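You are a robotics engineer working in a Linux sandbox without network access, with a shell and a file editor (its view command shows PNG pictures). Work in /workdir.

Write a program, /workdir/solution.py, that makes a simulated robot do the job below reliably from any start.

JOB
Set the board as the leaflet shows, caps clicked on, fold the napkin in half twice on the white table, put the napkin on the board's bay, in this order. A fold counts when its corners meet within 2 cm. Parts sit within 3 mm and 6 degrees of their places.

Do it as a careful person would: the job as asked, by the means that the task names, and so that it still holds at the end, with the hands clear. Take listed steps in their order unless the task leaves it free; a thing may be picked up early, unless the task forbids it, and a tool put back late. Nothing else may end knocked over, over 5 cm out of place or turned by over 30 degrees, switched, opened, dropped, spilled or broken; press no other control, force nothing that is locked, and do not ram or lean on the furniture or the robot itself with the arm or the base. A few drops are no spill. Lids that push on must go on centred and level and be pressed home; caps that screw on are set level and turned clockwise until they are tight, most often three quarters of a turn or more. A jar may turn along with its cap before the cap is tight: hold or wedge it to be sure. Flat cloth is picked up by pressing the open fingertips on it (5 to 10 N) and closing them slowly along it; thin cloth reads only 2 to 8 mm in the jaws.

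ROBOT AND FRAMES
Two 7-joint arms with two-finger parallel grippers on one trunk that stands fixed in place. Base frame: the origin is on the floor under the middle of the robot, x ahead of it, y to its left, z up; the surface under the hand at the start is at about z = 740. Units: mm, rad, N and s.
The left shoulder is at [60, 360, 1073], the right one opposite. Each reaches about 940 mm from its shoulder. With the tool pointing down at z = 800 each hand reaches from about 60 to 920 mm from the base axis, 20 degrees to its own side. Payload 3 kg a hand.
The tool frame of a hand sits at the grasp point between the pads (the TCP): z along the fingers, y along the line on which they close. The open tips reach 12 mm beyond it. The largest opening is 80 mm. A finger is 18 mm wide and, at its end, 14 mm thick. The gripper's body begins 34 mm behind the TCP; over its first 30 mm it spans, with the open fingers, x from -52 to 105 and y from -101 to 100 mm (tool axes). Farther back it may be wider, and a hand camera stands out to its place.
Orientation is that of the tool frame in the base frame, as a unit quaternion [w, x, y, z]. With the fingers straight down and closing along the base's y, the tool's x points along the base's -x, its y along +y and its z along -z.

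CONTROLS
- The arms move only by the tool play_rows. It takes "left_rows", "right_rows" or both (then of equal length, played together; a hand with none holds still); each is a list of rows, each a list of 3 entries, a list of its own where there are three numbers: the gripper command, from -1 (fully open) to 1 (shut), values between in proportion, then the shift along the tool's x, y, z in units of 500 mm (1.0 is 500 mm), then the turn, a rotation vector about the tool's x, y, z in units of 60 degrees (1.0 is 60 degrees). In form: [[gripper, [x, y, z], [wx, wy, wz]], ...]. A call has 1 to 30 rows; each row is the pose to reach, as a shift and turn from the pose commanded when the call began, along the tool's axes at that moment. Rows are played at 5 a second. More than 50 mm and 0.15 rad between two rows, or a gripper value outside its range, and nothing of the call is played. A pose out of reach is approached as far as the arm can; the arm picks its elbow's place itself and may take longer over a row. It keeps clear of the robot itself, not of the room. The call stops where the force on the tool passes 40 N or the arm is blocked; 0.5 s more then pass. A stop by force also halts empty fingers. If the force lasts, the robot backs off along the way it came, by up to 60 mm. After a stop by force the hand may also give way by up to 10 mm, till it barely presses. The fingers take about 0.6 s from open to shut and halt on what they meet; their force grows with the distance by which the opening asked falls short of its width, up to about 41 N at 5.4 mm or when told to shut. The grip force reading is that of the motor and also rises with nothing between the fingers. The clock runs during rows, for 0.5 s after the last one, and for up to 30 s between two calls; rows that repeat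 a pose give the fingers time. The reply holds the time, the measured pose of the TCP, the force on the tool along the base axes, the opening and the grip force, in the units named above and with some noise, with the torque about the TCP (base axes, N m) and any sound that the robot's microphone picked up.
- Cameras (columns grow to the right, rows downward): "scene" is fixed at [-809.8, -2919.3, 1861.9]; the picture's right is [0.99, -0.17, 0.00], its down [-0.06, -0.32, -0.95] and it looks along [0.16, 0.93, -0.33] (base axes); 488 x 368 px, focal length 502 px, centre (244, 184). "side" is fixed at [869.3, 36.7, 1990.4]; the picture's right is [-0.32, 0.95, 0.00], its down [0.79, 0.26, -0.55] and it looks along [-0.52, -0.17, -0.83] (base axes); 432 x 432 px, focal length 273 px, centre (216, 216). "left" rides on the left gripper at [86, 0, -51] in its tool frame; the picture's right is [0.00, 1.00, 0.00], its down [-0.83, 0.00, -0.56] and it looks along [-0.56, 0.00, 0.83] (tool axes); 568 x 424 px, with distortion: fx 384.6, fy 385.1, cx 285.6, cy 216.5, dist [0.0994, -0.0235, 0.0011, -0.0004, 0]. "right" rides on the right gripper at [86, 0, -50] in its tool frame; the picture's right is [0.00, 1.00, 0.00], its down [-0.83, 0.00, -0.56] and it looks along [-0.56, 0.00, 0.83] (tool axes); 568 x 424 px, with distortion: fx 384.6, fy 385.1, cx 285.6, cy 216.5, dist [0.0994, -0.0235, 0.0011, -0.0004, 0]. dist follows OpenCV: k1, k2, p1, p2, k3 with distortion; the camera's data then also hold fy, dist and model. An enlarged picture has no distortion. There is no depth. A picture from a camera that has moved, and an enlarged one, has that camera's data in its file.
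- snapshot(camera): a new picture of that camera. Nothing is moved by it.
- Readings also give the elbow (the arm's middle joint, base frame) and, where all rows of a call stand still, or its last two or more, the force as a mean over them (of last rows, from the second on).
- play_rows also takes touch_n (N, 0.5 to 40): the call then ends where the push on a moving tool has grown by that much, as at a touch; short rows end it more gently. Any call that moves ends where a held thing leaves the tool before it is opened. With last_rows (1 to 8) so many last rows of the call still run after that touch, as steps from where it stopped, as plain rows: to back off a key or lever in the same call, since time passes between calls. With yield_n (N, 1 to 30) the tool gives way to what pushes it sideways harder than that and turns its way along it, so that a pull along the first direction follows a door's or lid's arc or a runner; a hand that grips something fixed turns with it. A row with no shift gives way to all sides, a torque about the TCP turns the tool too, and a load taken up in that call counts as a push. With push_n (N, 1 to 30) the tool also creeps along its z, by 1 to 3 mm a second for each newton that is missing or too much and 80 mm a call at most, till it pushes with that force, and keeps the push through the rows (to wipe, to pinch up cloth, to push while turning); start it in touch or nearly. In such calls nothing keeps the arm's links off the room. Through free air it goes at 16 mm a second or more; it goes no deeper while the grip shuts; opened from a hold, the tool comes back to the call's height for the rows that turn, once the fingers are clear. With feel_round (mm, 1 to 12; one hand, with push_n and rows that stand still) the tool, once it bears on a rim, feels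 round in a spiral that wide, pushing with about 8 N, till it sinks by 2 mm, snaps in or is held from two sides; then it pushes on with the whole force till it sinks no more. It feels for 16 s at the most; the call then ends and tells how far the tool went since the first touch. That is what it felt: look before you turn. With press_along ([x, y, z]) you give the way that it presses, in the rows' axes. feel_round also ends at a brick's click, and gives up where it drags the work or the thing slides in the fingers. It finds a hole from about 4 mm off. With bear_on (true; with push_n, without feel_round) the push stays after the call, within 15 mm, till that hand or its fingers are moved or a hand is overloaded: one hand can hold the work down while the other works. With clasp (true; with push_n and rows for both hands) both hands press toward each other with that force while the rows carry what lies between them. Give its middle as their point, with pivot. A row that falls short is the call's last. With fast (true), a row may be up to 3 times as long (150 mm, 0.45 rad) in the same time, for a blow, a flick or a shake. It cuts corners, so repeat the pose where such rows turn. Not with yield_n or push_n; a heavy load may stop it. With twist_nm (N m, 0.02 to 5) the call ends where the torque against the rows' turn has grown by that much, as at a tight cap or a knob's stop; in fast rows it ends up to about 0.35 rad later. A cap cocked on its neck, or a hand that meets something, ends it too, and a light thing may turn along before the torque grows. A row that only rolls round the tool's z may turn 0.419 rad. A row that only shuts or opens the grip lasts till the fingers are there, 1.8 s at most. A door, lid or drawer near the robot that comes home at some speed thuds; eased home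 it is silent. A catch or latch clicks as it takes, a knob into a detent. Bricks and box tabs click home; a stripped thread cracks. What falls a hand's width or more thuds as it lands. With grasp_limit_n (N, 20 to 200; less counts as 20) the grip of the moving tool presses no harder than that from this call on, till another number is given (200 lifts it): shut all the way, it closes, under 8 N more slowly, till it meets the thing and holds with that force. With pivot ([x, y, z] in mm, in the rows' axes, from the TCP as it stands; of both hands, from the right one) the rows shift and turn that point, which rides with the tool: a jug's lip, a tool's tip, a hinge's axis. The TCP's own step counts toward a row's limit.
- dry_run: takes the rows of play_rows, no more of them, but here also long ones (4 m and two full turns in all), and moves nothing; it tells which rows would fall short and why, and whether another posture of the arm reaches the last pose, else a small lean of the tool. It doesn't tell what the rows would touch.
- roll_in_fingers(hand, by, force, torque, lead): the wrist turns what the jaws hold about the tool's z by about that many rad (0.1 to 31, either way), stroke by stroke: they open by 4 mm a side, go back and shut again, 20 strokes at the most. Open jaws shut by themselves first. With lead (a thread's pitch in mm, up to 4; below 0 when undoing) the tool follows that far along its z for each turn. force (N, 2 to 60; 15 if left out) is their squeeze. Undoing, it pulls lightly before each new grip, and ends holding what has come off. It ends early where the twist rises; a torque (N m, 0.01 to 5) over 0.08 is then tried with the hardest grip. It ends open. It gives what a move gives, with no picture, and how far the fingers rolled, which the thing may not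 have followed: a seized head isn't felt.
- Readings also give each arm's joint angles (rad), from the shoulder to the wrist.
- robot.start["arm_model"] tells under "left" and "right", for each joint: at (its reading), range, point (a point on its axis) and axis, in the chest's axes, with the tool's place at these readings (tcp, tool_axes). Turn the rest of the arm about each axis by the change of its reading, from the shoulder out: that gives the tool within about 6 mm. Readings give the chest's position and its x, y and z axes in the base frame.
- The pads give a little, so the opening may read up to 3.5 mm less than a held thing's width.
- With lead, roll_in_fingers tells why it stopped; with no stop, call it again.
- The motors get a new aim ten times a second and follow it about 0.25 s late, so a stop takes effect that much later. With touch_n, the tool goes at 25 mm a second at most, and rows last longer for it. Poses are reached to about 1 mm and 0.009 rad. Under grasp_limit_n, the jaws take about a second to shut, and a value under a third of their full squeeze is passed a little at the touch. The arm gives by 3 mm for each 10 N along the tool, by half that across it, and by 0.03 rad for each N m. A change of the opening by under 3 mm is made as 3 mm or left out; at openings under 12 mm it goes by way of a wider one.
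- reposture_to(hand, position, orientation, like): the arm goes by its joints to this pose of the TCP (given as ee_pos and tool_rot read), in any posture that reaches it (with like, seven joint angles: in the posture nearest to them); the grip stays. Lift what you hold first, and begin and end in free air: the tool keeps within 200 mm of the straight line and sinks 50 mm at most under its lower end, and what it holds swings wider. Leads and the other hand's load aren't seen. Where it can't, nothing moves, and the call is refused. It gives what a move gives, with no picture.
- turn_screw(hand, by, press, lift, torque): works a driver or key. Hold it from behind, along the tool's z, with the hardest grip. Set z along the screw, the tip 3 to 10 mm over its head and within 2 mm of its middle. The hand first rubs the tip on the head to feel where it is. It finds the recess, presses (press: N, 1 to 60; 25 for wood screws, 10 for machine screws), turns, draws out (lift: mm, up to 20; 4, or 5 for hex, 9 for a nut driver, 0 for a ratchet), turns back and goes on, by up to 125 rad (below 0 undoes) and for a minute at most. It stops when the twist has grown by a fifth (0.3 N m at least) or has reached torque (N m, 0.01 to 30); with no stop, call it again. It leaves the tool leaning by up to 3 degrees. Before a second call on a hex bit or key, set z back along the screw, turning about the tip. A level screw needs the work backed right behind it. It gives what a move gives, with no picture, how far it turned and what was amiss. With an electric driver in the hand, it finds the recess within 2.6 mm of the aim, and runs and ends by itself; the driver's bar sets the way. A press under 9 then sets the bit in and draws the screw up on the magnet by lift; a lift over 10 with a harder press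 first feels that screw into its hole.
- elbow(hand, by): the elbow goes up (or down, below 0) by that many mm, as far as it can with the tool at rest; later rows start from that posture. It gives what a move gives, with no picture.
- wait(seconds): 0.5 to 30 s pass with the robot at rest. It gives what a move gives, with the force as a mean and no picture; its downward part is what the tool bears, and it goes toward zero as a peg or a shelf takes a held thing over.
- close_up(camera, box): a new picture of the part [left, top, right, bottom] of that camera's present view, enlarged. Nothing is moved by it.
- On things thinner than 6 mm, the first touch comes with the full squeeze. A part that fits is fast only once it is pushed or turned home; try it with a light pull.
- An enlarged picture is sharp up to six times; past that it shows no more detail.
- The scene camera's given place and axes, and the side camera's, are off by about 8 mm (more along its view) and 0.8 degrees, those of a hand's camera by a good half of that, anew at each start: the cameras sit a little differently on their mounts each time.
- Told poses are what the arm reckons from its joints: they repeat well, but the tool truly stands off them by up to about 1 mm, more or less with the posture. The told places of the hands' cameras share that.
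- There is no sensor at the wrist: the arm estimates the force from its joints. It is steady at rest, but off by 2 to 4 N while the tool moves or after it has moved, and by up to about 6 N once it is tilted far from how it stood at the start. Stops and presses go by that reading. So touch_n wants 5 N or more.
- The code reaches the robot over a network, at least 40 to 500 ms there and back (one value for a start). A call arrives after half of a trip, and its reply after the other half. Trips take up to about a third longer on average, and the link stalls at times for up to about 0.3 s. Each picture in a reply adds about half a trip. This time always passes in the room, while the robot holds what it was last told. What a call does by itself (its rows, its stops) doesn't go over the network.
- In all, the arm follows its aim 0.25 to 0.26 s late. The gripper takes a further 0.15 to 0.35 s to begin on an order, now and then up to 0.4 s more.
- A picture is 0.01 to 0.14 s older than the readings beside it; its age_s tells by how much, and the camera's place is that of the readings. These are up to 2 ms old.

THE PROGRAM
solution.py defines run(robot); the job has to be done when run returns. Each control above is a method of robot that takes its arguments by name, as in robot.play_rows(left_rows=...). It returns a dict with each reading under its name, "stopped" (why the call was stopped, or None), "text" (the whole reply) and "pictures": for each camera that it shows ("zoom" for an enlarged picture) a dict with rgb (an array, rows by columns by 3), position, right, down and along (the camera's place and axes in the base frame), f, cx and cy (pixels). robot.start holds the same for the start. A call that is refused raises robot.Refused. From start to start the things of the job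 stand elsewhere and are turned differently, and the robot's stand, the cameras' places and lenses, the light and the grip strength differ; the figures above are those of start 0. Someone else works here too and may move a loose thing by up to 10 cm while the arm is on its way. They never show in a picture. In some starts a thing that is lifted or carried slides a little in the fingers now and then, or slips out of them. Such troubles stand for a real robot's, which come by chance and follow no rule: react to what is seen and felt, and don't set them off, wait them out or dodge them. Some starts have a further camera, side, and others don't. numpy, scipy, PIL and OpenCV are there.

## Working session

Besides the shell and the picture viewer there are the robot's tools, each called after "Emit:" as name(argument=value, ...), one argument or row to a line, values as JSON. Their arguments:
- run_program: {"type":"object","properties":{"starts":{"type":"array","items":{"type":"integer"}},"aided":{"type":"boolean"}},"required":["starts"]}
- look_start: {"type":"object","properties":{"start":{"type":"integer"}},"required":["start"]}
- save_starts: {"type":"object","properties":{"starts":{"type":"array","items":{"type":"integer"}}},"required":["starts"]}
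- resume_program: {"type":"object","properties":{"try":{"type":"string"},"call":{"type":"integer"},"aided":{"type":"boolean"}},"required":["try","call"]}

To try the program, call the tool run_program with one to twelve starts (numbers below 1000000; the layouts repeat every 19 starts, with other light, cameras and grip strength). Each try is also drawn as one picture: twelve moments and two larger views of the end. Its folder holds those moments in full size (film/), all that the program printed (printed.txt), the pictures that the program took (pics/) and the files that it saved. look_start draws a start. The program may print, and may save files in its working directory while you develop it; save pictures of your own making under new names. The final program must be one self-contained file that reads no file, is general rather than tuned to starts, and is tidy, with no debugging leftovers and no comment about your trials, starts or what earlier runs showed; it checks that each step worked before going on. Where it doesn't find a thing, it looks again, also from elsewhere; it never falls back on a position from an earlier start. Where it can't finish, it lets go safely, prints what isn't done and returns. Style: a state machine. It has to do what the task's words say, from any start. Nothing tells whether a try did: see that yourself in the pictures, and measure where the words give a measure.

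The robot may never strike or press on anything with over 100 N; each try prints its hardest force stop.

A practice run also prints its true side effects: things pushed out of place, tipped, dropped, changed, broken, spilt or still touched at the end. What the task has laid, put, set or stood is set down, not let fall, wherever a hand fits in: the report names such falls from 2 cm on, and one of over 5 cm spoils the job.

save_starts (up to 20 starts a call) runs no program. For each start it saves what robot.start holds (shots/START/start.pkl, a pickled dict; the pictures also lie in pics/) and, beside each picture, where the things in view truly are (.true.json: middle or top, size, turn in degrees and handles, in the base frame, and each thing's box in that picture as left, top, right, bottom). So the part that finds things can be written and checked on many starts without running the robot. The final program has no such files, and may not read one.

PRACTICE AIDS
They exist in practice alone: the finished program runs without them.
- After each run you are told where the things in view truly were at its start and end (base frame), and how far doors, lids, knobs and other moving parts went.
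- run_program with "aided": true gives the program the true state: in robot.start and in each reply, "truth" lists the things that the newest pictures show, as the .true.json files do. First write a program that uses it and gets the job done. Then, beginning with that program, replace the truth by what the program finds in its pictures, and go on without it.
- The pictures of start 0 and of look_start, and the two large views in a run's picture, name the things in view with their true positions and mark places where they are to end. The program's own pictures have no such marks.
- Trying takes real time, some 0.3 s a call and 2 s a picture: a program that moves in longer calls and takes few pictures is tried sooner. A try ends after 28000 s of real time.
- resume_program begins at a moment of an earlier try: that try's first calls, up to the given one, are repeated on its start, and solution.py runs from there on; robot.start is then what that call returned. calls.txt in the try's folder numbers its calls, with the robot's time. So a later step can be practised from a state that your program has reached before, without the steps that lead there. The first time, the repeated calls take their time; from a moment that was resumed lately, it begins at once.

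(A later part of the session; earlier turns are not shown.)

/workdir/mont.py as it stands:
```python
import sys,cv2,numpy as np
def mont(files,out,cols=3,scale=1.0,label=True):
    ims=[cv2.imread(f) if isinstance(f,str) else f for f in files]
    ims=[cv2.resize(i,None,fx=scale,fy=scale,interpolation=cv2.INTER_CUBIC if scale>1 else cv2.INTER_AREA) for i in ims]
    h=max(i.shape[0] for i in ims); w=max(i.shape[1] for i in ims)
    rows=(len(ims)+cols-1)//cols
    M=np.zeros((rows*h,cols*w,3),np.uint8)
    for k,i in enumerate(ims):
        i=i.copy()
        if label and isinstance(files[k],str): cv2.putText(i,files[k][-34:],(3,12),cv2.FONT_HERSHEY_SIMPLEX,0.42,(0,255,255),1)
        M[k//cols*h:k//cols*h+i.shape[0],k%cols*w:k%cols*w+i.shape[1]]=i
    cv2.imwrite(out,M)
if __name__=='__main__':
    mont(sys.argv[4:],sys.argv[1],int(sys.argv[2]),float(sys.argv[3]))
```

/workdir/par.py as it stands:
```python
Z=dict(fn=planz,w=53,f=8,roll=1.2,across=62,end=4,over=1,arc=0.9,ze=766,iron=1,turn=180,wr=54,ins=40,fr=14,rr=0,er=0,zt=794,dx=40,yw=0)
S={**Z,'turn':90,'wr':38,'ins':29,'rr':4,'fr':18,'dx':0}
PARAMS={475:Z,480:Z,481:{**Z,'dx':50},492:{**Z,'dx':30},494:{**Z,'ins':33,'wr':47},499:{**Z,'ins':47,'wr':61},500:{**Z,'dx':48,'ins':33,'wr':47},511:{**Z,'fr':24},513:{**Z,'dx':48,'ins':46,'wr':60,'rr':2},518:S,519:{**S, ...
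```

```bash
cd /workdir && python sn.py 035_start591 2 0.9 27 28 29 30 && grep -n -A8 "STATE grasp stopper" runs/035_start591/log.txt | cut -c1-220; grep -B6 "STATE grasp stopper" runs/035_start591/log.txt | cut -c1-220; cat runs/035_start591/printed.txt | tail -20
```

```text
148:STATE grasp stopper t=182 real=286
149-  t=184.0 [3]  r [762.5, -198.4, 802.3] F=[-0.8, 0.3, -0.1] T=[-0.09, -0.16, -0.04] w=38.0 gf=0.0
150-  SHOT 28 right grasp [791.0, -144.0, 750.0] tilt 63
151-FAIL grasp Failed('the stopper is not under the fingers')
152-STATE recover stopper t=184 real=289
153-STATE choose stopper t=184 real=289
154-STATE search stopper t=184 real=289
155-  t=187.3 [12]  r [745.4, -191.5, 998.9] F=[-0.8, -0.4, -0.7] T=[0.09, -0.1, -0.04] w=80.0 gf=0.1
156-  t=188.4 [2]  r [745.4, -191.5, 998.9] F=[-0.7, -0.3, -0.6] T=[0.08, -0.08, -0.04] w=80.0 gf=0.2
NOTE stopper right [ 763.5 -198.4  760.     7.9    0. ] [ 690.7 -270.6  854.     8.1    0. ] True 7
STATE approach stopper t=177 real=280
  t=181.0 [7]  r [763.9, -198.2, 844.9] F=[-0.7, 0.0, -0.1] T=[-0.03, -0.08, 0.04] w=80.0 gf=0.1
  t=182.1 [2]  r [763.9, -198.3, 845.1] F=[-0.5, 0.1, 0.0] T=[-0.06, -0.06, 0.03] w=80.0 gf=0.1
  SHOT 27 right approach [762.0, -199.0, 752.0] tilt 0
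NOTE approach stopper [-0.63, -0.31, 0.0] 0.46
STATE grasp stopper t=182 real=286
grasp: the stopper is not under the fingers
choose: no hand gets at the stopper
choose: no hand gets at the stopper
choose: no hand gets at the stopper
choose: no hand gets at the stopper
choose: no hand gets at the stopper
choose: no hand gets at the stopper
```

View /workdir/v/a.png

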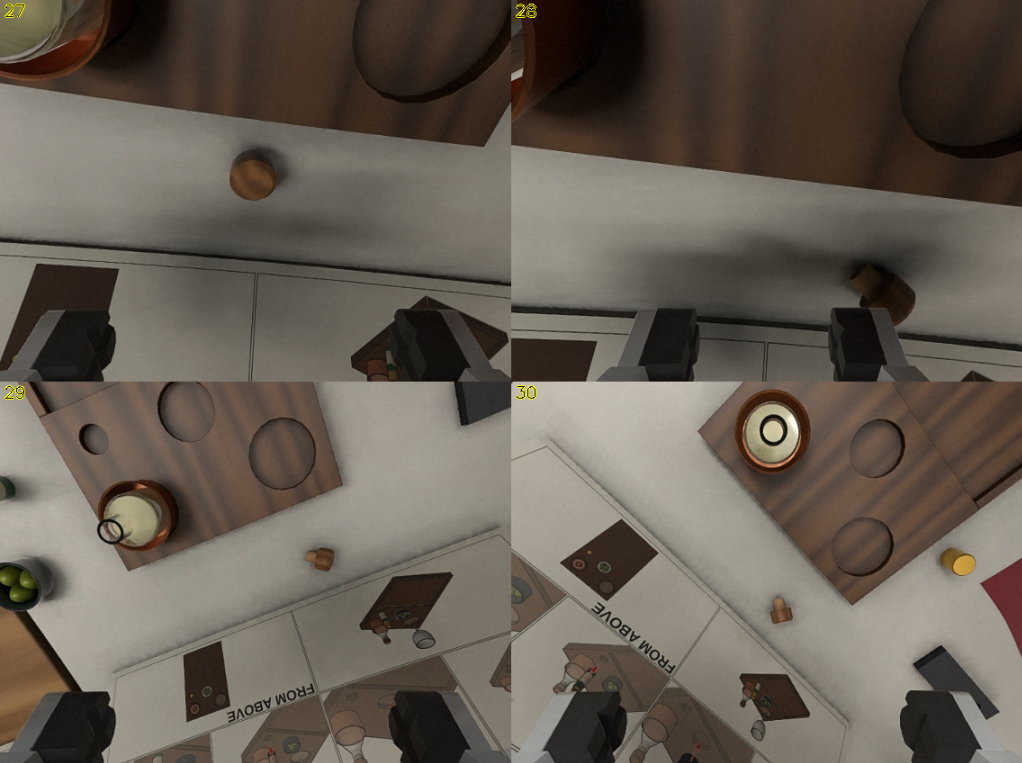

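```bash
cd /workdir && grep -E "NOTE|FAIL|STATE|SHOT" runs/035_start577/log.txt | grep -n -E "cap|survey" | cut -c1-260 | head -60; grep -E "NOTE|FAIL" runs/035_start590/log.txt | grep -E "stopper|carafe|NOTE \{" | cut -c1-260;  grep -E "NOTE|FAIL" runs/035_start586/log.txt | grep -E "cup|NOTE \{" | cut -c1-400
```

```text
16:STATE survey  t=75 real=97
17:  SHOT 13 right survey
18:  SHOT 14 right survey
19:  SHOT 15 right survey
20:  SHOT 16 left survey
21:  SHOT 17 left survey
22:  SHOT 18 left survey
23:NOTE {'cup': [680, 8], 'carafe': [633, -382], 'stopper': [531, 211], 'glass': [718, 171], 'dish': [425, -387], 'atomiser': [555, -374], 'cap': [587, 169]} [([840.0, -199.0], [99, 235], -4), ([489.0, 378.0], [184.0, 53.0], 2), ([604.0, 89.0], [18.0, 50.0], 1
137:NOTE cap right [587.1 169.1 759.   80.1   0. ] [ 522.8 -282.4  830.     9.5    0. ] True 16
138:STATE approach cap t=323 real=545
140:NOTE approach cap [-1.99, -3.59, 0.0] 0.29
141:STATE grasp cap t=330 real=552
143:NOTE grasp cap [-0.11, -1.5, 0.0] 0.25
144:STATE carry cap t=336 real=560
145:STATE align cap t=345 real=579
147:NOTE align cap [-0.52, -0.25, -0.03] 0.6 [0.25, -0.19, 0.0] 0.44 firm [0.04, -0.08, -0.0] 0.21 slid [-2.08, 0.62, -5.88] 2.93 0.26
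148:STATE set_down cap t=346 real=582
149:NOTE set_down cap [0.72, -0.6, 17.9]
150:STATE align cap t=354 real=601
152:NOTE align cap [0.19, 0.07, 0.03] 0.6 [0.15, 0.15, 0.0] 0.43 firm [-0.01, -0.01, -0.04] 0.25 slid [-3.14, 0.95, -5.65] 4.3 0.26
153:STATE set_down cap t=355 real=606
154:NOTE set_down cap [0.4, -0.01, 12.8]
155:STATE align cap t=364 real=624
157:NOTE align cap [-0.17, 0.19, -0.02] 0.6 [-0.29, 0.1, 0.0] 0.42 firm [-0.02, 0.21, 0.03] 0.21 slid [0.16, -0.21, -9.34] -3.43 0.35
158:STATE set_down cap t=365 real=628
159:NOTE set_down cap [-0.77, -0.84, 2.98]
160:STATE release cap t=373 real=644
161:STATE inspect cap t=376 real=649
163:FAIL inspect Failed('the cap did not stay where it was put')
164:STATE recover cap t=378 real=652
165:STATE choose cap t=378 real=652
166:STATE search cap t=378 real=652
169:NOTE search cap 0.67 [543.8, -267.2, 775.12] [0.14, 0.07, -0.99]
170:STATE choose cap t=386 real=666
171:FAIL choose Failed('no hand gets at the cap')
172:STATE recover cap t=386 real=667
173:STATE choose cap t=386 real=667
174:FAIL choose Failed('no hand gets at the cap')
175:STATE recover cap t=386 real=667
176:STATE choose cap t=386 real=667
177:FAIL choose Failed('no hand gets at the cap')
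178:STATE recover cap t=386 real=667
179:STATE choose cap t=386 real=667
180:FAIL choose Failed('no hand gets at the cap')
181:STATE recover cap t=386 real=667
182:STATE choose cap t=386 real=667
183:FAIL choose Failed('no hand gets at the cap')
184:STATE recover cap t=386 real=667
185:STATE choose cap t=386 real=667
186:FAIL choose Failed('no hand gets at the cap')
187:STATE recover cap t=386 real=668
NOTE {'cup': [762, 54], 'carafe': [775, -188], 'stopper': [773, 241], 'glass': [709, 280], 'dish': [568, -257], 'atomiser': [782, -252], 'cap': [604, 44]} [([930.0, -107.0], [99, 235], -8), ([589.0, 479.0], [184.0, 53.0], 1), ([712.0, 156.0], [50.0, 18.0], 90)
NOTE carafe right [ 774.6 -188.5  818.     8.5    0. ] [ 691.1 -171.2  835.    16.7    0. ] True 0
NOTE approach carafe [-0.32, -0.63, 0.0] 0.45
NOTE grasp carafe [-0.11, 0.04, 0.0] 0.44
NOTE align carafe [-0.85, 0.54, 0.12] 0.76 [-0.75, -0.09, 0.0] 0.36 firm [0.15, 0.22, 0.03] 0.33 slid [0.98, 0.19, -0.63] -0.5 0.36
NOTE set_down carafe [0.54, -0.2, 0.23]
NOTE inspect carafe [-0.12, 0.52, 0.0] 0.45
NOTE stopper left [ 772.7  240.5  760.  -164.5   14. ] [ 690.2 -170.3  854.   -40.1   14. ] True 32
NOTE approach stopper [-0.04, -0.13, 0.0] 0.49
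NOTE grasp stopper [-0.09, -0.11, 0.0] 0.52
NOTE align stopper [1.0, -0.56, -0.08] 0.66 [0.5, -0.96, 0.0] 0.42 firm [0.09, 0.69, 0.23] 0.37 slid [0.7, 0.6, 0.06] 0.07 0.38
NOTE set_down stopper [0.7, -0.54, 1.43]
NOTE inspect stopper [0.6, -0.52, 0.0] 0.5
FAIL press Failed('the left hand cannot press the stopper')
NOTE stopper right [ 691.3 -171.8  854.    16.6    0. ] [ 690.7 -171.3  854.    16.7    0. ] True 10
NOTE approach stopper [-0.49, 1.95, 0.0] 0.47
NOTE grasp stopper [0.19, 0.11, 0.0] 0.46
NOTE align stopper [-0.79, 0.89, 0.02] 0.76 [-0.81, 2.39, 0.0] 0.42 firm [0.32, 0.82, 0.57] 0.37 slid [-0.57, 0.93, 1.46] 0.59 0.48
NOTE set_down stopper [0.32, 0.28, 1.35]
NOTE inspect stopper [0.6, 0.3, 0.0] 0.48
NOTE inspect stopper [-0.49, 0.09, 0.0] 0.48
NOTE {'cup': [587, -7], 'carafe': [617, -333], 'stopper': [480, 106], 'glass': [696, 198], 'dish': [483, -322], 'cap': [530, 204], 'atomiser': [308, -356]} [([758.0, -386.0], [99, 235], -4), ([487.0, 426.0], [53.0, 184.0], 90), ([245.0, 324.0], [155.0, 10.0], 90)]
NOTE cup right [586.7  -6.7 770.   48.9   0. ] [ 589.8 -221.8  783.   -15.4    0. ] True 3
NOTE approach cup [-0.27, -0.72, 0.0] 0.57
NOTE grasp cup [0.35, 0.29, 0.0] 0.56
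NOTE align cup [-0.77, -0.3, -0.03] 0.7 firm [-0.06, -0.48, -0.05] 0.3 slid [-0.16, -0.46, -0.13] 0.15 0.29
NOTE set_down cup [-0.03, 0.08, -0.05]
NOTE inspect cup [-0.39, 0.3, 0.0] 0.53
```

```bash
cd /workdir; wc -l base1.py exp_cloth.py exp6.py exp7.py exp8.py exp9.py par.py cl.py; cat base1.py exp_cloth.py
```

```text
   81 base1.py
   92 exp_cloth.py
   38 exp6.py
   29 exp7.py
   26 exp8.py
   32 exp9.py
    3 par.py
   29 cl.py
  330 total
import numpy as np, cv2, pickle, time, os, builtins, traceback
def print(*a):
    with open('log.txt','a') as f: builtins.print(*a,file=f)
from scipy.spatial.transform import Rotation as Rot
np.set_printoptions(suppress=True,precision=1,linewidth=200)
DOWN=np.diag([-1.,1,-1])
def q2R(q): return Rot.from_quat([q[1],q[2],q[3],q[0]]).as_matrix()
def Rz(a): return Rot.from_euler('z',a,degrees=True).as_matrix()
def Ry(a): return Rot.from_euler('y',a,degrees=True).as_matrix()
def Rx(a): return Rot.from_euler('x',a,degrees=True).as_matrix()
def ori(yaw=0,tilt=0,roll=0): return Rz(yaw)@Ry(-tilt)@Rx(roll)@DOWN
def A(*a): return np.array(a,float)
def rv(R0,R1): return Rot.from_matrix(R0.T@R1).as_rotvec()
H=['right','left']
class Bot:
    def __init__(s,robot):
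        s.r=robot; s.last=robot.start; s.n=0; s.t0=time.time(); s.truth={t['name']:t for t in robot.start.get('truth',[])}
        if 'left_ee_pos' not in s.last: s.last=robot.wait(seconds=0.5)
        s.g={h:(0 if s.last[h+'_grip_width']<10 else s.last[h+'_grip_width']) for h in H}
    def pose(s,h): return np.array(s.last[h+'_ee_pos']),q2R(s.last[h+'_tool_rot'])
    def w(s,h): return s.last[h+'_grip_width']
    def gf(s,h): return s.last[h+'_gripper_force']
    def show(s,tag,hs):
        o=s.last
        print(tag,'t=%.1f r=%.0f'%(o['time'],time.time()-s.t0),o['stopped'] or '',*[f"{h[0]} {o[h+'_ee_pos']} F={o[h+'_contact_force']} w={o[h+'_grip_width']} gf={o[h+'_gripper_force']}" for h in hs])
        std=('time','left_','right_','chest','right joints','left joints')
        for l in o['text'].split('\n'):
            if not l.startswith(std+('stopped','stops so')): print('     >',l)
    def rows(s,h,poses):
        p0,R0=s.pose(h)
        return [[float(np.clip(1-s.g[h]/40,-1,1)),list(R0.T@(np.array(p)-p0)/500),list(rv(R0,R)/np.radians(60))] for p,R in poses]
    def follow(s,ways,w=None,step=45,tag='move',**kw):
        """ways: hand -> list of (p,R), equal length"""
        ways={h:[(np.array(p,float),s.pose(h)[1] if R is None else R) for p,R in l] for h,l in ways.items()}
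        if w is not None:
            for h in ways: s.g[h]=w
        for _ in range(8):
            fine={h:[] for h in ways}; at={h:s.pose(h) for h in ways}; owner=[]
            for k in range(len(next(iter(ways.values())))):
                n=int(max(max(1,np.ceil(np.linalg.norm(l[k][0]-at[h][0])/step),np.ceil(np.linalg.norm(rv(at[h][1],l[k][1]))/0.14)) for h,l in ways.items()))
                for h,l in ways.items():
                    p0,R0=at[h]; d=l[k][0]-p0; r=rv(R0,l[k][1])
                    fine[h]+=[(p0+d*i/n,R0@Rot.from_rotvec(r*i/n).as_matrix()) for i in range(1,n+1)]; at[h]=l[k]
                owner+=[k]*n
            s.last=s.r.play_rows(**{h+'_rows':s.rows(h,f[:30]) for h,f in fine.items()},**kw)
            s.show(tag,ways)
            if s.last['stopped'] or len(owner)<=30: break
            ways={h:l[owner[30]:] for h,l in ways.items()}
        return s.last
    def moves(s,goals,w=None,**kw): return s.follow({h:[g] for h,g in goals.items()},w,**kw)
    def move(s,h,p,R=None,w=None,**kw): return s.follow({h:[(p,R)]},w,**kw)
    def grip(s,hs,widths,**kw):
        if isinstance(hs,str): hs=[hs]
        s.last=s.r.play_rows(**{h+'_rows':[[1-w/40,[0,0,0],[0,0,0]] for w in widths] for h in hs},**kw)
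        for h in hs: s.g[h]=widths[-1]
        s.show('grip%s'%[round(w) for w in widths],hs)
    def dry(s,ways): return s.r.dry_run(**{h+'_rows':s.rows(h,l) for h,l in ways.items()})
    def snap(s,c,box=None):
        o=s.r.snapshot(camera=c) if box is None else s.r.close_up(camera=c,box=[int(v) for v in box])
        s.n+=1
        o['state']={k:v for k,v in s.last.items() if k not in('pictures','truth','text')}
        o['cam']=c
        pickle.dump(o,open('snap%03d.pkl'%s.n,'wb'))
        T={t['name']:t for t in o.get('truth',[])}; s.truth.update(T)
        if 'napkin' in T: print('   snap',s.n,c,np.array(T['napkin']['own_corners']).astype(int).tolist(),T['napkin']['top_z'],T['napkin']['lies_open'])
        return o
    def C(s): return np.array(s.truth['napkin']['own_corners'])[:,:2]
def variant():
    import re
    m=re.search(r'start(\d+)',os.getcwd())
    return int(m.group(1)) if m else -1
def proj(p,X):
    d=np.array(X,float)-p['position']; z=d@p['along']
    return np.array([p['cx']+p['f']*(d@p['right'])/z,p['cy']+p['f']*(d@p['down'])/z]),p['f']/z
def zoom_at(b,cam,X,half,p=None):
    p=p or b.snap(cam)['pictures'][cam]
    (u,v),k=proj(p,X); Hh,W=p['rgb'].shape[:2]; r=half*k
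    return b.snap(cam,[max(0,u-r*W/Hh),max(0,v-r),min(W,u+r*W/Hh),min(Hh,v+r)])
def run(robot):
    try: main(Bot(robot))
    except Exception: print(traceback.format_exc()[-900:])
def pair(c,yaw,half,z,tilts=(0,0),lyaw=-90,roll=0):
    u=Rz(yaw)[:2,1]; L=Rz(yaw)@Ry(roll)@Rz(-yaw)
    return {'right':([*(c-u*half),z],L@ori(yaw+90,tilts[0])),'left':([*(c+u*half),z],L@ori(yaw+lyaw,tilts[1]))}
def swing(b,a,e,n,w=None,rolls=(0,0),**k):
    a=[np.array(v,float) for v in a]; e=[np.array(v,float) for v in e]
    P=[pair(*[x+(y-x)*t for x,y in zip(a,e)],roll=rolls[0]+t*(rolls[1]-rolls[0]),**k) for t in np.linspace(0,1,n+1)[1:]]
    b.follow({h:[p[h] for p in P] for h in H},w)
def pinch(b,c,yaw,half,z,w,f,**k):
    b.moves(pair(c,yaw,half,800,**k),w)
    b.moves(pair(c,yaw,half,z+7,**k),step=20)
    b.moves(pair(c,yaw,half,z,**k),step=3)
    b.grip(H,[w]*4,push_n=f)
    b.grip(H,[0,0],push_n=f)
def look(b,c,tag,h='left'):
    o='right' if h=='left' else 'left'; print('STAGE',tag)
    b.moves({h:([c[0]+10,c[1],960],ori(0,-15)),o:([480,c[1]+(400 if o=='left' else -400),1000],ori(0))},80)
    b.snap(h); return b.C()
def side(b,tag,X,half=110):
    print('STAGE',tag); zoom_at(b,'scene',X,half,b.r.start['pictures']['scene'])
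def fold1(b,Y,end,d):
    B=np.array(b.truth['martini board']['centre'][:2]); C=b.C(); c=C.mean(0)
    nr,nl,fr,fl=[C[np.argmax((C-c)@d_)] for d_ in([-1,-1],[-1,1],[1,-1],[1,1])]
    yaw=np.degrees(np.arctan2(*(fr+fl-nr-nl)[::-1]))
    c=c-d*2.5*Rz(yaw)[:2,0]
    half=116; w=54
    b.moves(pair(c,yaw,half+10,900))
    pinch(b,c,yaw,half,753,w,10)
    hang=131-w/2; top=752+hang+22
    swing(b,(c,yaw,half,753),(c,yaw,half,top),11)
    ex=Rz(Y)[:2,0]*d; end=B+end; st=end-1.35*hang*ex
    swing(b,(c,yaw,half,top),(st,Y,half,top),14)
    swing(b,(st,Y,half,top),(end,Y,half,758),18)
    b.grip(H,[30,80,80])
    swing(b,(end,Y,half,758),(end,Y,half,900),4)
    if Y: swing(b,(end,Y,half,900),(end,0,half+60,940),8)
    return B,look(b,end-45*ex,'fold1')
def press(b,h,g,R,w,f,z=754):
    b.move(h,[*g,790],R,w); b.move(h,[*g,z+7],R,step=15); b.move(h,[*g,z],R,step=3); b.grip(h,[w]*4,push_n=f)
def sweep(b,h,d,w,f):
    R=b.pose(h)[1]
    b.last=b.r.play_rows(**{h+'_rows':[[1-x/40,list(R.T@A(*d,0)*(w-x)/2/500),[0,0,0]] for x in np.repeat(np.linspace(w,12,9)[1:],2)]},push_n=f); b.show('sweep',[h])
    b.grip(h,[0,0],push_n=f)
def release(b,h,R):
    p=b.pose(h)[0]; b.grip(h,[30,70,70]); b.move(h,p+A(0,0,110),R)
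def faces(b,P):
    B,C=fold1(b,90,A(-62,175),-1); h='left'; edge=B[0]-205
    o=np.argsort(C[:,0]); near=C[o[:2]].mean(0); far=C[o[2:]].mean(0)
    E=near-A(0,63); s=E[0]-(edge-P['over'])
    press(b,h,E+A(50,0),ori(0),70,P['fs'])
    p,R=b.pose(h); b.follow({h:[(p-A(s,0,0),R)]},step=5,push_n=P['fs'])
    b.move(h,p+A(-s,0,60),R,step=20)
    b.move(h,[edge+20,E[1],900],ori(-90))
    side(b,'slid',[edge+60,E[1],750]); C=b.C(); near=C[o[:2]].mean(0); far=C[o[2:]].mean(0); E=near-A(0,63); F=far-A(0,63)
    def tip(x,y,z,roll): R=Ry(roll)@ori(-90); return A(x,y,z)-12*R[:,2],R
    r0=P['r0']; p,R=tip(edge-3,E[1],743,r0)
    b.move(h,p-50*R[:,2]+A(0,0,60),R,50); b.move(h,p-50*R[:,2],R); b.move(h,p,R,step=12); b.move(h,p,R)
    b.grip(h,[30,14,0,0]); side(b,'held',[edge,E[1],750],50)
    r1=P['r1']; xe=F[0]-P['back']; xm=(edge-3+xe)/2
    way=[tip(edge-3+(xe-edge+3)*t,E[1]+(F[1]-E[1])*t,743+t*P['ze']+P['arc']*np.sin(np.pi*t),r0+(r1-r0)*t) for t in np.linspace(0,1,25)[1:]]
    b.follow({h:way[:12]}); side(b,'mid',[xm,E[1],790]); b.follow({h:way[12:]}); side(b,'laid',[xm+50,E[1],760])
    release(b,h,ori(-90))
    C=look(b,A(xm+60,E[1]),'fold2')
    transfer(b,B,C.mean(0)-A(0,63),A(1,0))
def transfer(b,B,F,d):
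    h='left'; yaw=np.degrees(np.arctan2(d[1],d[0])); R=ori(yaw-90); w=50
    b.move(h,[*(F-d*120),900],R)
    press(b,h,F-d*(88+w/2),R,w,8,756); sweep(b,h,d,w,8); side(b,'regrasp',[*(F-d*60),760])
    p=b.pose(h)[0]; b.move(h,[*p[:2],910],R,step=14)
    end=B+A(-100,0); st=end+A(150,0); b.move(h,[*st,900],ori(-90),step=20); side(b,'hang',[*st,830])
    b.move(h,[*end,777],ori(-90),step=10); release(b,h,ori(-90))
    look(b,B+A(-65,0),'bay','right')
def ridge1(b,P):
    B,C=fold1(b,0,A(-115,290),-1); h='left'
    o=np.argsort(C[:,1]); u=C[o[2:]].mean(0)-C[o[:2]].mean(0); u/=np.linalg.norm(u); ex=A(u[1],-u[0]); yaw=np.degrees(np.arctan2(ex[1],ex[0]))
    g=C.mean(0)-ex*P['ins']+u*3; R=ori(yaw); w=P['w']
    press(b,h,g,R,w,P['f']); b.grip(h,[0,0],push_n=P['f']); side(b,'pinch',[*g,760])
    b.move(h,[*g,885],R,step=12); end=B+A(-100,260); st=end+A(150,0); b.move(h,[*st,880],ori(-90),step=20); side(b,'hang',[*st,820])
    b.move(h,[*end,763],ori(-90),step=10); release(b,h,ori(-90)); look(b,end+A(45,0),'fold2')
def zlay(b,P):
    B,C=fold1(b,0,A(-115,290),-1); h='left'
    o=np.argsort(C[:,1]); u=C[o[2:]].mean(0)-C[o[:2]].mean(0); u/=np.linalg.norm(u); ex=A(u[1],-u[0]); yaw=np.degrees(np.arctan2(ex[1],ex[0]))
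    E=C[o[2:]].mean(0)-ex*63; R=ori(yaw); w=P['w']; g=E+u*(P['out']-w/2)
    press(b,h,g,R,w,P['f'],753); sweep(b,h,-u,w,P['f']); print('STAGE pinch'); b.snap(h)
    p=b.pose(h)[0]; top=752+260-w+20
    b.move(h,[*(p[:2]-u*110),top],R,step=14); x=B[0]-60; y0=B[1]+330; R=ori(0)
    b.move(h,[x,y0+50,top],R,step=14); side(b,'hang',[x,y0,850],160)
    b.move(h,[x,y0-125,top-140],R,step=10); side(b,'half',[x,y0-60,800],130); y1=b.C()[o[:2],1].mean()
    b.move(h,[x,y1-w+P['out'],760],R,step=10); side(b,'laid',[x,y0-60,780])
    b.grip(h,[20,40,70,70]); b.move(h,[x,y1-w,860],R); look(b,A(x,y1-60),'fold2')
def main(b):
    P=PARAMS[variant()]; print({k:v for k,v in P.items() if k!='fn' and v!=Z.get(k)}); P['fn'](b,P)
FD=dict(fn=faces,over=24,fs=14,r0=-55,r1=20,back=20,ze=10,arc=95)
```

```bash
cd /workdir && cat exp6.py exp7.py exp8.py par.py cl.py; ls runs | tr '\n' ' '
```

```text
def top(b,h,c,tag):
    print('STAGE',tag); b.move(h,[c[0]+10,c[1],940],ori(0,-15),80); return b.snap(h)
def sweep2(b,h,d,w,f,end):
    R=b.pose(h)[1]
    b.last=b.r.play_rows(**{h+'_rows':[[1-x/40,list(R.T@A(*d,0)*(w-x)/2/500),[0,0,0]] for x in np.repeat(np.linspace(w,12,9)[1:],2)]},push_n=f); b.show('sweep',[h])
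    b.grip(h,[end,end],push_n=f)
def go(b,h,way,**k):
    for _ in range(3):
        b.follow({h:way},**k)
        if not b.last['stopped']: return
        p=b.pose(h)[0]; i=int(np.argmin([np.linalg.norm(np.array(q)-p) for q,R in way])); way=way[min(i+1,len(way)-1):]
def plany(b,P):
    d=P['d']; B,C=fold1(b,0,A(-55+62*d,290),d); h='left'; b.move('right',[420,-560,1000],ori(0))
    s=P['side']; o=np.argsort(s*C[:,1]); near=C[o[2:]].mean(0); far=C[o[:2]].mean(0); u=(near-far)/np.linalg.norm(near-far); ex=s*A(u[1],-u[0]); yaw=np.degrees(np.arctan2(ex[1],ex[0])); ex=-d*ex
    w=P['w']; f=P['f']; R=ori(yaw,0,-s*P['roll']); g=near-ex*P['across']+u*(5-w/2)
    b.move(h,[*g,790],R,w); b.move(h,[*g,760],R,step=15); T0=A(*b.last[h+'_torque']); F0=A(*b.last[h+'_contact_force']); b.move(h,[*g,753],R,step=3); b.grip(h,[w]*4,push_n=f)
    print('  dT',(100*(A(*b.last[h+'_torque'])-T0)).round(),'dF',A(*b.last[h+'_contact_force'])-F0,'z',b.pose(h)[0][2])
    sweep2(b,h,-u,w,f,P['end'])
    print('STAGE pinch'); b.snap(h,[100,200,470,424])
    p=b.pose(h)[0]; a=(near-p[:2])@u; run=260-2*a+P['over']
    way=[([*(p[:2]-u*run*(1-np.cos(np.pi*t))/2),754+P['arc']*(130-a)*np.sin(np.pi*t)+(P['ze']-754)*t],ori(yaw,0,s*P['flip']*t)) for t in np.linspace(0,1,25)[1:]]
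    go(b,h,way); side(b,'laid',[*(p[:2]-u*run),770])
    b.grip(h,[20,40,40]); b.move(h,b.pose(h)[0]+A(0,0,90),step=20)
    c=(near+far)/2-ex*62-u*60
    top(b,h,c,'fold2'); C=b.C(); k=C.mean(0)+u*16-ex*14
    b.move(h,[*k,800],ori(yaw-90),30); b.move(h,[*k,757],step=8); b.grip(h,[30]*4,push_n=5); b.move(h,[*k,820],step=8)
    X=red_pts(top(b,h,c,'ironed'),748); C=b.C()
    if s>0:
        k=C.mean(0)+u*62-ex*58; b.move(h,[*k,820],ori(-90),60); press(b,h,k,ori(-90),60,8,757); p=b.pose(h)[0]
        for y in (0,90): b.follow({h:[(b.pose(h)[0],ori(y))]},push_n=8)
        b.move(h,[*k,830]); X=red_pts(top(b,h,k,'turned'),748); C=b.C()
    x=np.median(X[:,0]); front=np.percentile(X[abs(X[:,0]-x)<20,1],0.2); m=X[:,1]<front+35; x=(np.percentile(X[m,0],1)+np.percentile(X[m,0],99))/2
    print('front %.0f x %.0f len'%(front,x),(front-C[:,1]).round())
    w=P['wr']; press(b,h,A(x,front+P['ins']-w/2),ori(0),w,6,756); sweep2(b,h,A(0,1),w,6,0)
    p=b.pose(h)[0]; L=C[:,1].mean()-p[1]; e=A(B[0]-65,B[1]+62-L); zt=P['zt']
    go(b,h,[([p[0],p[1]-15,zt],ori(0)),([e[0],e[1]+20,zt],ori(0))],step=10); side(b,'drag',[*e+A(0,50),770])
    go(b,h,[([*e,772],ori(0))],step=6); b.grip(h,[20,40,40]); b.move(h,b.pose(h)[0]+A(0,0,90),step=20)
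    b.move(h,[B[0]-90,B[1]+20,940],ori(0,-15),80); print('STAGE bay',B); b.snap(h)
def fold2(b,P):
    B,C=fold1(b,0,A(-115,290),-1); h='left'; b.move('right',[420,-560,1000],ori(0))
    o=np.argsort(C[:,1]); near=C[o[2:]].mean(0); far=C[o[:2]].mean(0); u=(near-far)/np.linalg.norm(near-far); ex=A(u[1],-u[0]); yaw=np.degrees(np.arctan2(ex[1],ex[0]))
    w=P['w']; f=P['f']; R=ori(yaw,0,-P['roll']); g=near-ex*P['across']+u*(5-w/2)
    press(b,h,g,R,w,f,753); sweep2(b,h,-u,w,f,P['end']); print('  held',b.w(h),b.gf(h))
    p=b.pose(h)[0]; a=(near-p[:2])@u; run=260-2*a+P['over']
    way=[([*(p[:2]-u*run*(1-np.cos(np.pi*t))/2),754+P['arc']*(130-a)*np.sin(np.pi*t)+(P['ze']-754)*t],ori(yaw)) for t in np.linspace(0,1,25)[1:]]
    go(b,h,way); b.grip(h,[20,40,40]); b.move(h,b.pose(h)[0]+A(0,0,70),step=20)
    k=far+u*16-ex*14
    if P['iron']:
        b.move(h,[*k,800],ori(yaw-90),30); b.move(h,[*k,757],step=8); b.grip(h,[30]*4,push_n=5); b.move(h,[*k,820],step=8)
    c=far-ex*60+u*62
    top(b,h,c,'fold2'); return B,c
def turn(b,h,k,by):
    b.move(h,[*k,820],ori(-by/2),60); press(b,h,k,ori(-by/2),60,8,757)
    for y in ((0,90) if by==180 else (by/2,)): b.follow({h:[(b.pose(h)[0],ori(y))]},push_n=8)
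    b.move(h,[*k,830])
def planz(b,P):
    B,c=fold2(b,P); h='left'
    if P['turn']: turn(b,h,c,P['turn'])
    X=red_pts(top(b,h,c,'turned'),745); C=b.C()
    x=np.median(X[:,0]); front=np.percentile(X[abs(X[:,0]-x)<20,1],0.2); back=np.percentile(X[:,1],99); m=X[:,1]<front+35; x=(np.percentile(X[m,0],1)+np.percentile(X[m,0],99))/2+P['dx']
    print('front %.0f x %.0f len'%(front,x),(front-C[:,1]).round())
    w=P['wr']; R=ori(0,0,P['rr']); press(b,h,A(x,front+P['ins']-w/2),R,w,P['fr'],756); print('STAGE press'); b.snap(h,[100,200,470,424])
    sweep2(b,h,A(0,1),w,P['fr'],P['er']); print('STAGE swept'); b.snap(h,[100,200,470,424])
    p=b.pose(h)[0]; L=back-p[1]; e=A(B[0]-65+P['dx'],B[1]+62-L); zt=P['zt']
    go(b,h,[([p[0],p[1]-15,zt],ori(0)),([e[0],e[1]+20,zt],ori(0))],step=10); side(b,'drag',[*e+A(0,50),770])
    go(b,h,[([*e,772],ori(0))],step=6); b.grip(h,[20,40,40]); b.move(h,b.pose(h)[0]+A(0,0,90),step=20)
    b.move(h,[B[0]-90,B[1]+20,940],ori(0,-15),80); print('STAGE bay'); b.snap(h)
def go(b,h,way,**k):
    for _ in range(4):
        b.follow({h:way},**k)
        if not b.last['stopped']: return
        if len(way)>3:
            p=b.pose(h)[0]; i=int(np.argmin([np.linalg.norm(np.array(q)-p) for q,R in way])); way=way[min(i+1,len(way)-1):]
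def turn(b,h,k,by):
    b.move(h,[*k,820],ori(-by/2),60); press(b,h,k,ori(-by/2),60,8,757)
    for y in ((0,by/2) if by>100 else (by/2,)): b.follow({h:[(b.pose(h)[0]+A(0,12,0),ori(y))]},push_n=8)
    b.move(h,b.pose(h)[0]+A(0,0,70))
def planz(b,P):
    B,c=fold2(b,P); h='left'
    turn(b,h,c,P['turn'])
    X=red_pts(top(b,h,c+A(0,20),'turned'),745); C=b.C(); back=np.percentile(X[:,1],99.5)
    if P['turn']==135: front=np.percentile(X[:,1],0.05); x=X[X[:,1]<front+25,0].mean()
    else: x=np.median(X[:,0]); front=np.percentile(X[abs(X[:,0]-x)<20,1],0.2); m=X[:,1]<front+35; x=(np.percentile(X[m,0],1)+np.percentile(X[m,0],99))/2+P['dx']
    w=P['wr']; yw=P['yw']; R=ori(yw,0,P['rr'])
    if yw:
        b.move(h,[x,front+P['ins'],860],R); press(b,h,A(x,front+P['ins']),R,w,P['fr'],754); b.grip(h,list(np.repeat(np.linspace(w,14,7)[1:],2)),push_n=P['fr']); b.grip(h,[P['er']]*2,push_n=P['fr'])
    else: press(b,h,A(x,front+P['ins']-w/2),R,w,P['fr'],756); sweep2(b,h,A(0,1),w,P['fr'],P['er'])
    print('STAGE swept'); b.snap(h,[100,200,470,424])
    p=b.pose(h)[0]; e=A(B[0]-65+P['dx'],B[1]+(front+back)/2-p[1])*[1,0]+[0,B[1]-((front+back)/2-p[1])]; zt=P['zt']; R=ori(yw)
    go(b,h,[([p[0],p[1]-8,zt],R)],step=8); side(b,'lifted',[*p[:2]+A(0,50),770])
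    go(b,h,[([e[0],e[1]+20,zt],R)],step=10)
    go(b,h,[([*e,772],R)],step=6); b.grip(h,[20,40,50]); b.move(h,b.pose(h)[0]+A(0,0,90),step=20)
    b.move(h,[B[0]-90,B[1]+20,940],ori(0,-15),80); print('STAGE bay'); b.snap(h)
Z=dict(fn=planz,w=53,f=8,roll=1.2,across=62,end=4,over=1,arc=0.9,ze=766,iron=1,turn=180,wr=54,ins=40,fr=14,rr=0,er=0,zt=794,dx=40,yw=0)
S={**Z,'turn':90,'wr':38,'ins':29,'rr':4,'fr':18,'dx':0}
PARAMS={475:Z,480:Z,481:{**Z,'dx':50},492:{**Z,'dx':30},494:{**Z,'ins':33,'wr':47},499:{**Z,'ins':47,'wr':61},500:{**Z,'dx':48,'ins':33,'wr':47},511:{**Z,'fr':24},513:{**Z,'dx':48,'ins':46,'wr':60,'rr':2},518:S,519:{**S,'dx':15},530:{**S,'ins':33,'wr':42}}
import sys,re,glob,pickle,numpy as np,cv2
from mont import mont
def summary(d):
    print('==',d); stage=''; last=''
    for l in open(d+'/log.txt'):
        if l.startswith('{'): print(l.strip())
        elif l.startswith('STAGE'): stage=l[6:].strip()
        elif 'snap' in l[:9]:
            C=np.array(eval(l[l.index('[['):l.index(']]')+2])); sp=max(np.linalg.norm(a-b) for a in C for b in C)
            print('  %-11s'%stage,str(C.tolist()).replace(' ',''),l[l.index(']]')+2:].strip(),'spread %.0f'%sp,'|',last); stage=''
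        elif ' t=' in l:
            last=' '.join('%s/%s'%m for m in re.findall(r'w=([\d.]+) gf=([\d.]+)',l))
            if 'stopped' in l or 'short' in l: print('  !!',l[:200].strip())
        elif not l.startswith('half'): print('  ',l[:200].rstrip())
def pics(ds,out,scale=0.62):
    cols=[]
    for d in ds:
        ims=[]
        for f in sorted(glob.glob(d+'/snap*.pkl')):
            p=list(pickle.load(open(f,'rb'))['pictures'].values())[0]
            im=cv2.resize((255*(p['rgb'][...,::-1]/255.)**0.7).astype(np.uint8),(488,368))[50:330].copy()
            cv2.putText(im,d[-9:]+'/'+f[-6:-4],(4,18),0,0.6,(0,255,255),2); ims.append(im)
        cols.append(ims)
    n=max(map(len,cols)); z=np.zeros_like(cols[0][0])
    mont([c[i] if i<len(c) else z for i in range(1,n) for c in cols],out,len(cols),scale)
if __name__=='__main__':
    ds=sorted(glob.glob('runs/'+sys.argv[1]+'_*'))
    for d in ds: summary(d)
    pics(ds,'v/a.png',float(sys.argv[2]) if len(sys.argv)>2 else 0.62)
002_start0 003_start6 004_start5 004_start6 005_start25 005_start44 005_start6 005_start63 006_start25 006_start44 006_start63 007_start25 008_start25 008_start44 008_start63 009_start25 010_start25 011_start25 012_start19 012_start24 012_start25 012_start26 012_start30 012_start35 013_start24 014_start36 014_start38 014_start43 014_start44 015_start55 015_start57 015_start62 015_start63 016_start100 016_start74 016_start76 016_start81 016_start82 016_start95 017_start114 017_start119 017_start120 017_start133 017_start138 017_start139 017_start152 018_start171 018_start176 018_start177 018_start188 018_start190 018_start195 018_start196 018_start207 019_start95 020_start38 021_start209 021_start214 021_start215 021_start226 021_start228 021_start233 021_start234 021_start245 022_start247 022_start252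 022_start264 022_start266 022_start271 022_start272 022_start283 023_start285 023_start290 023_start291 023_start302 023_start304 023_start309 023_start310 023_start321 024_start323 024_start328 024_start329 024_start340 024_start342 024_start347 024_start348 024_start359 025_start361 025_start366 025_start367 025_start378 025_start380 025_start385 025_start386 025_start397 025_start399 025_start404 025_start405 025_start416 026_start361 027_start418 027_start423 027_start424 027_start435 027_start437 027_start442 027_start443 027_start454 027_start456 027_start461 027_start462 027_start473 028_start475 028_start480 028_start481 028_start492 028_start494 028_start499 028_start500 028_start511 028_start513 028_start518 028_start519 028_start530 029_start532 029_start533 029_start534 029_start535 029_start536 029_start537 029_start538 029_start539 029_start540 029_start541 030_start542 030_start543 030_start544 030_start545 030_start546 030_start547 030_start548 030_start549 030_start550 030_start558 031_start570 031_start571 031_start572 031_start573 031_start574 031_start575 032_start576 032_start578 032_start579 032_start580 032_start581 032_start582 033_start583 033_start584 033_start585 033_start586 033_start587 033_start588 034_start589 035_start577 035_start583 035_start586 035_start587 035_start590 035_start591 x022_start253 
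```

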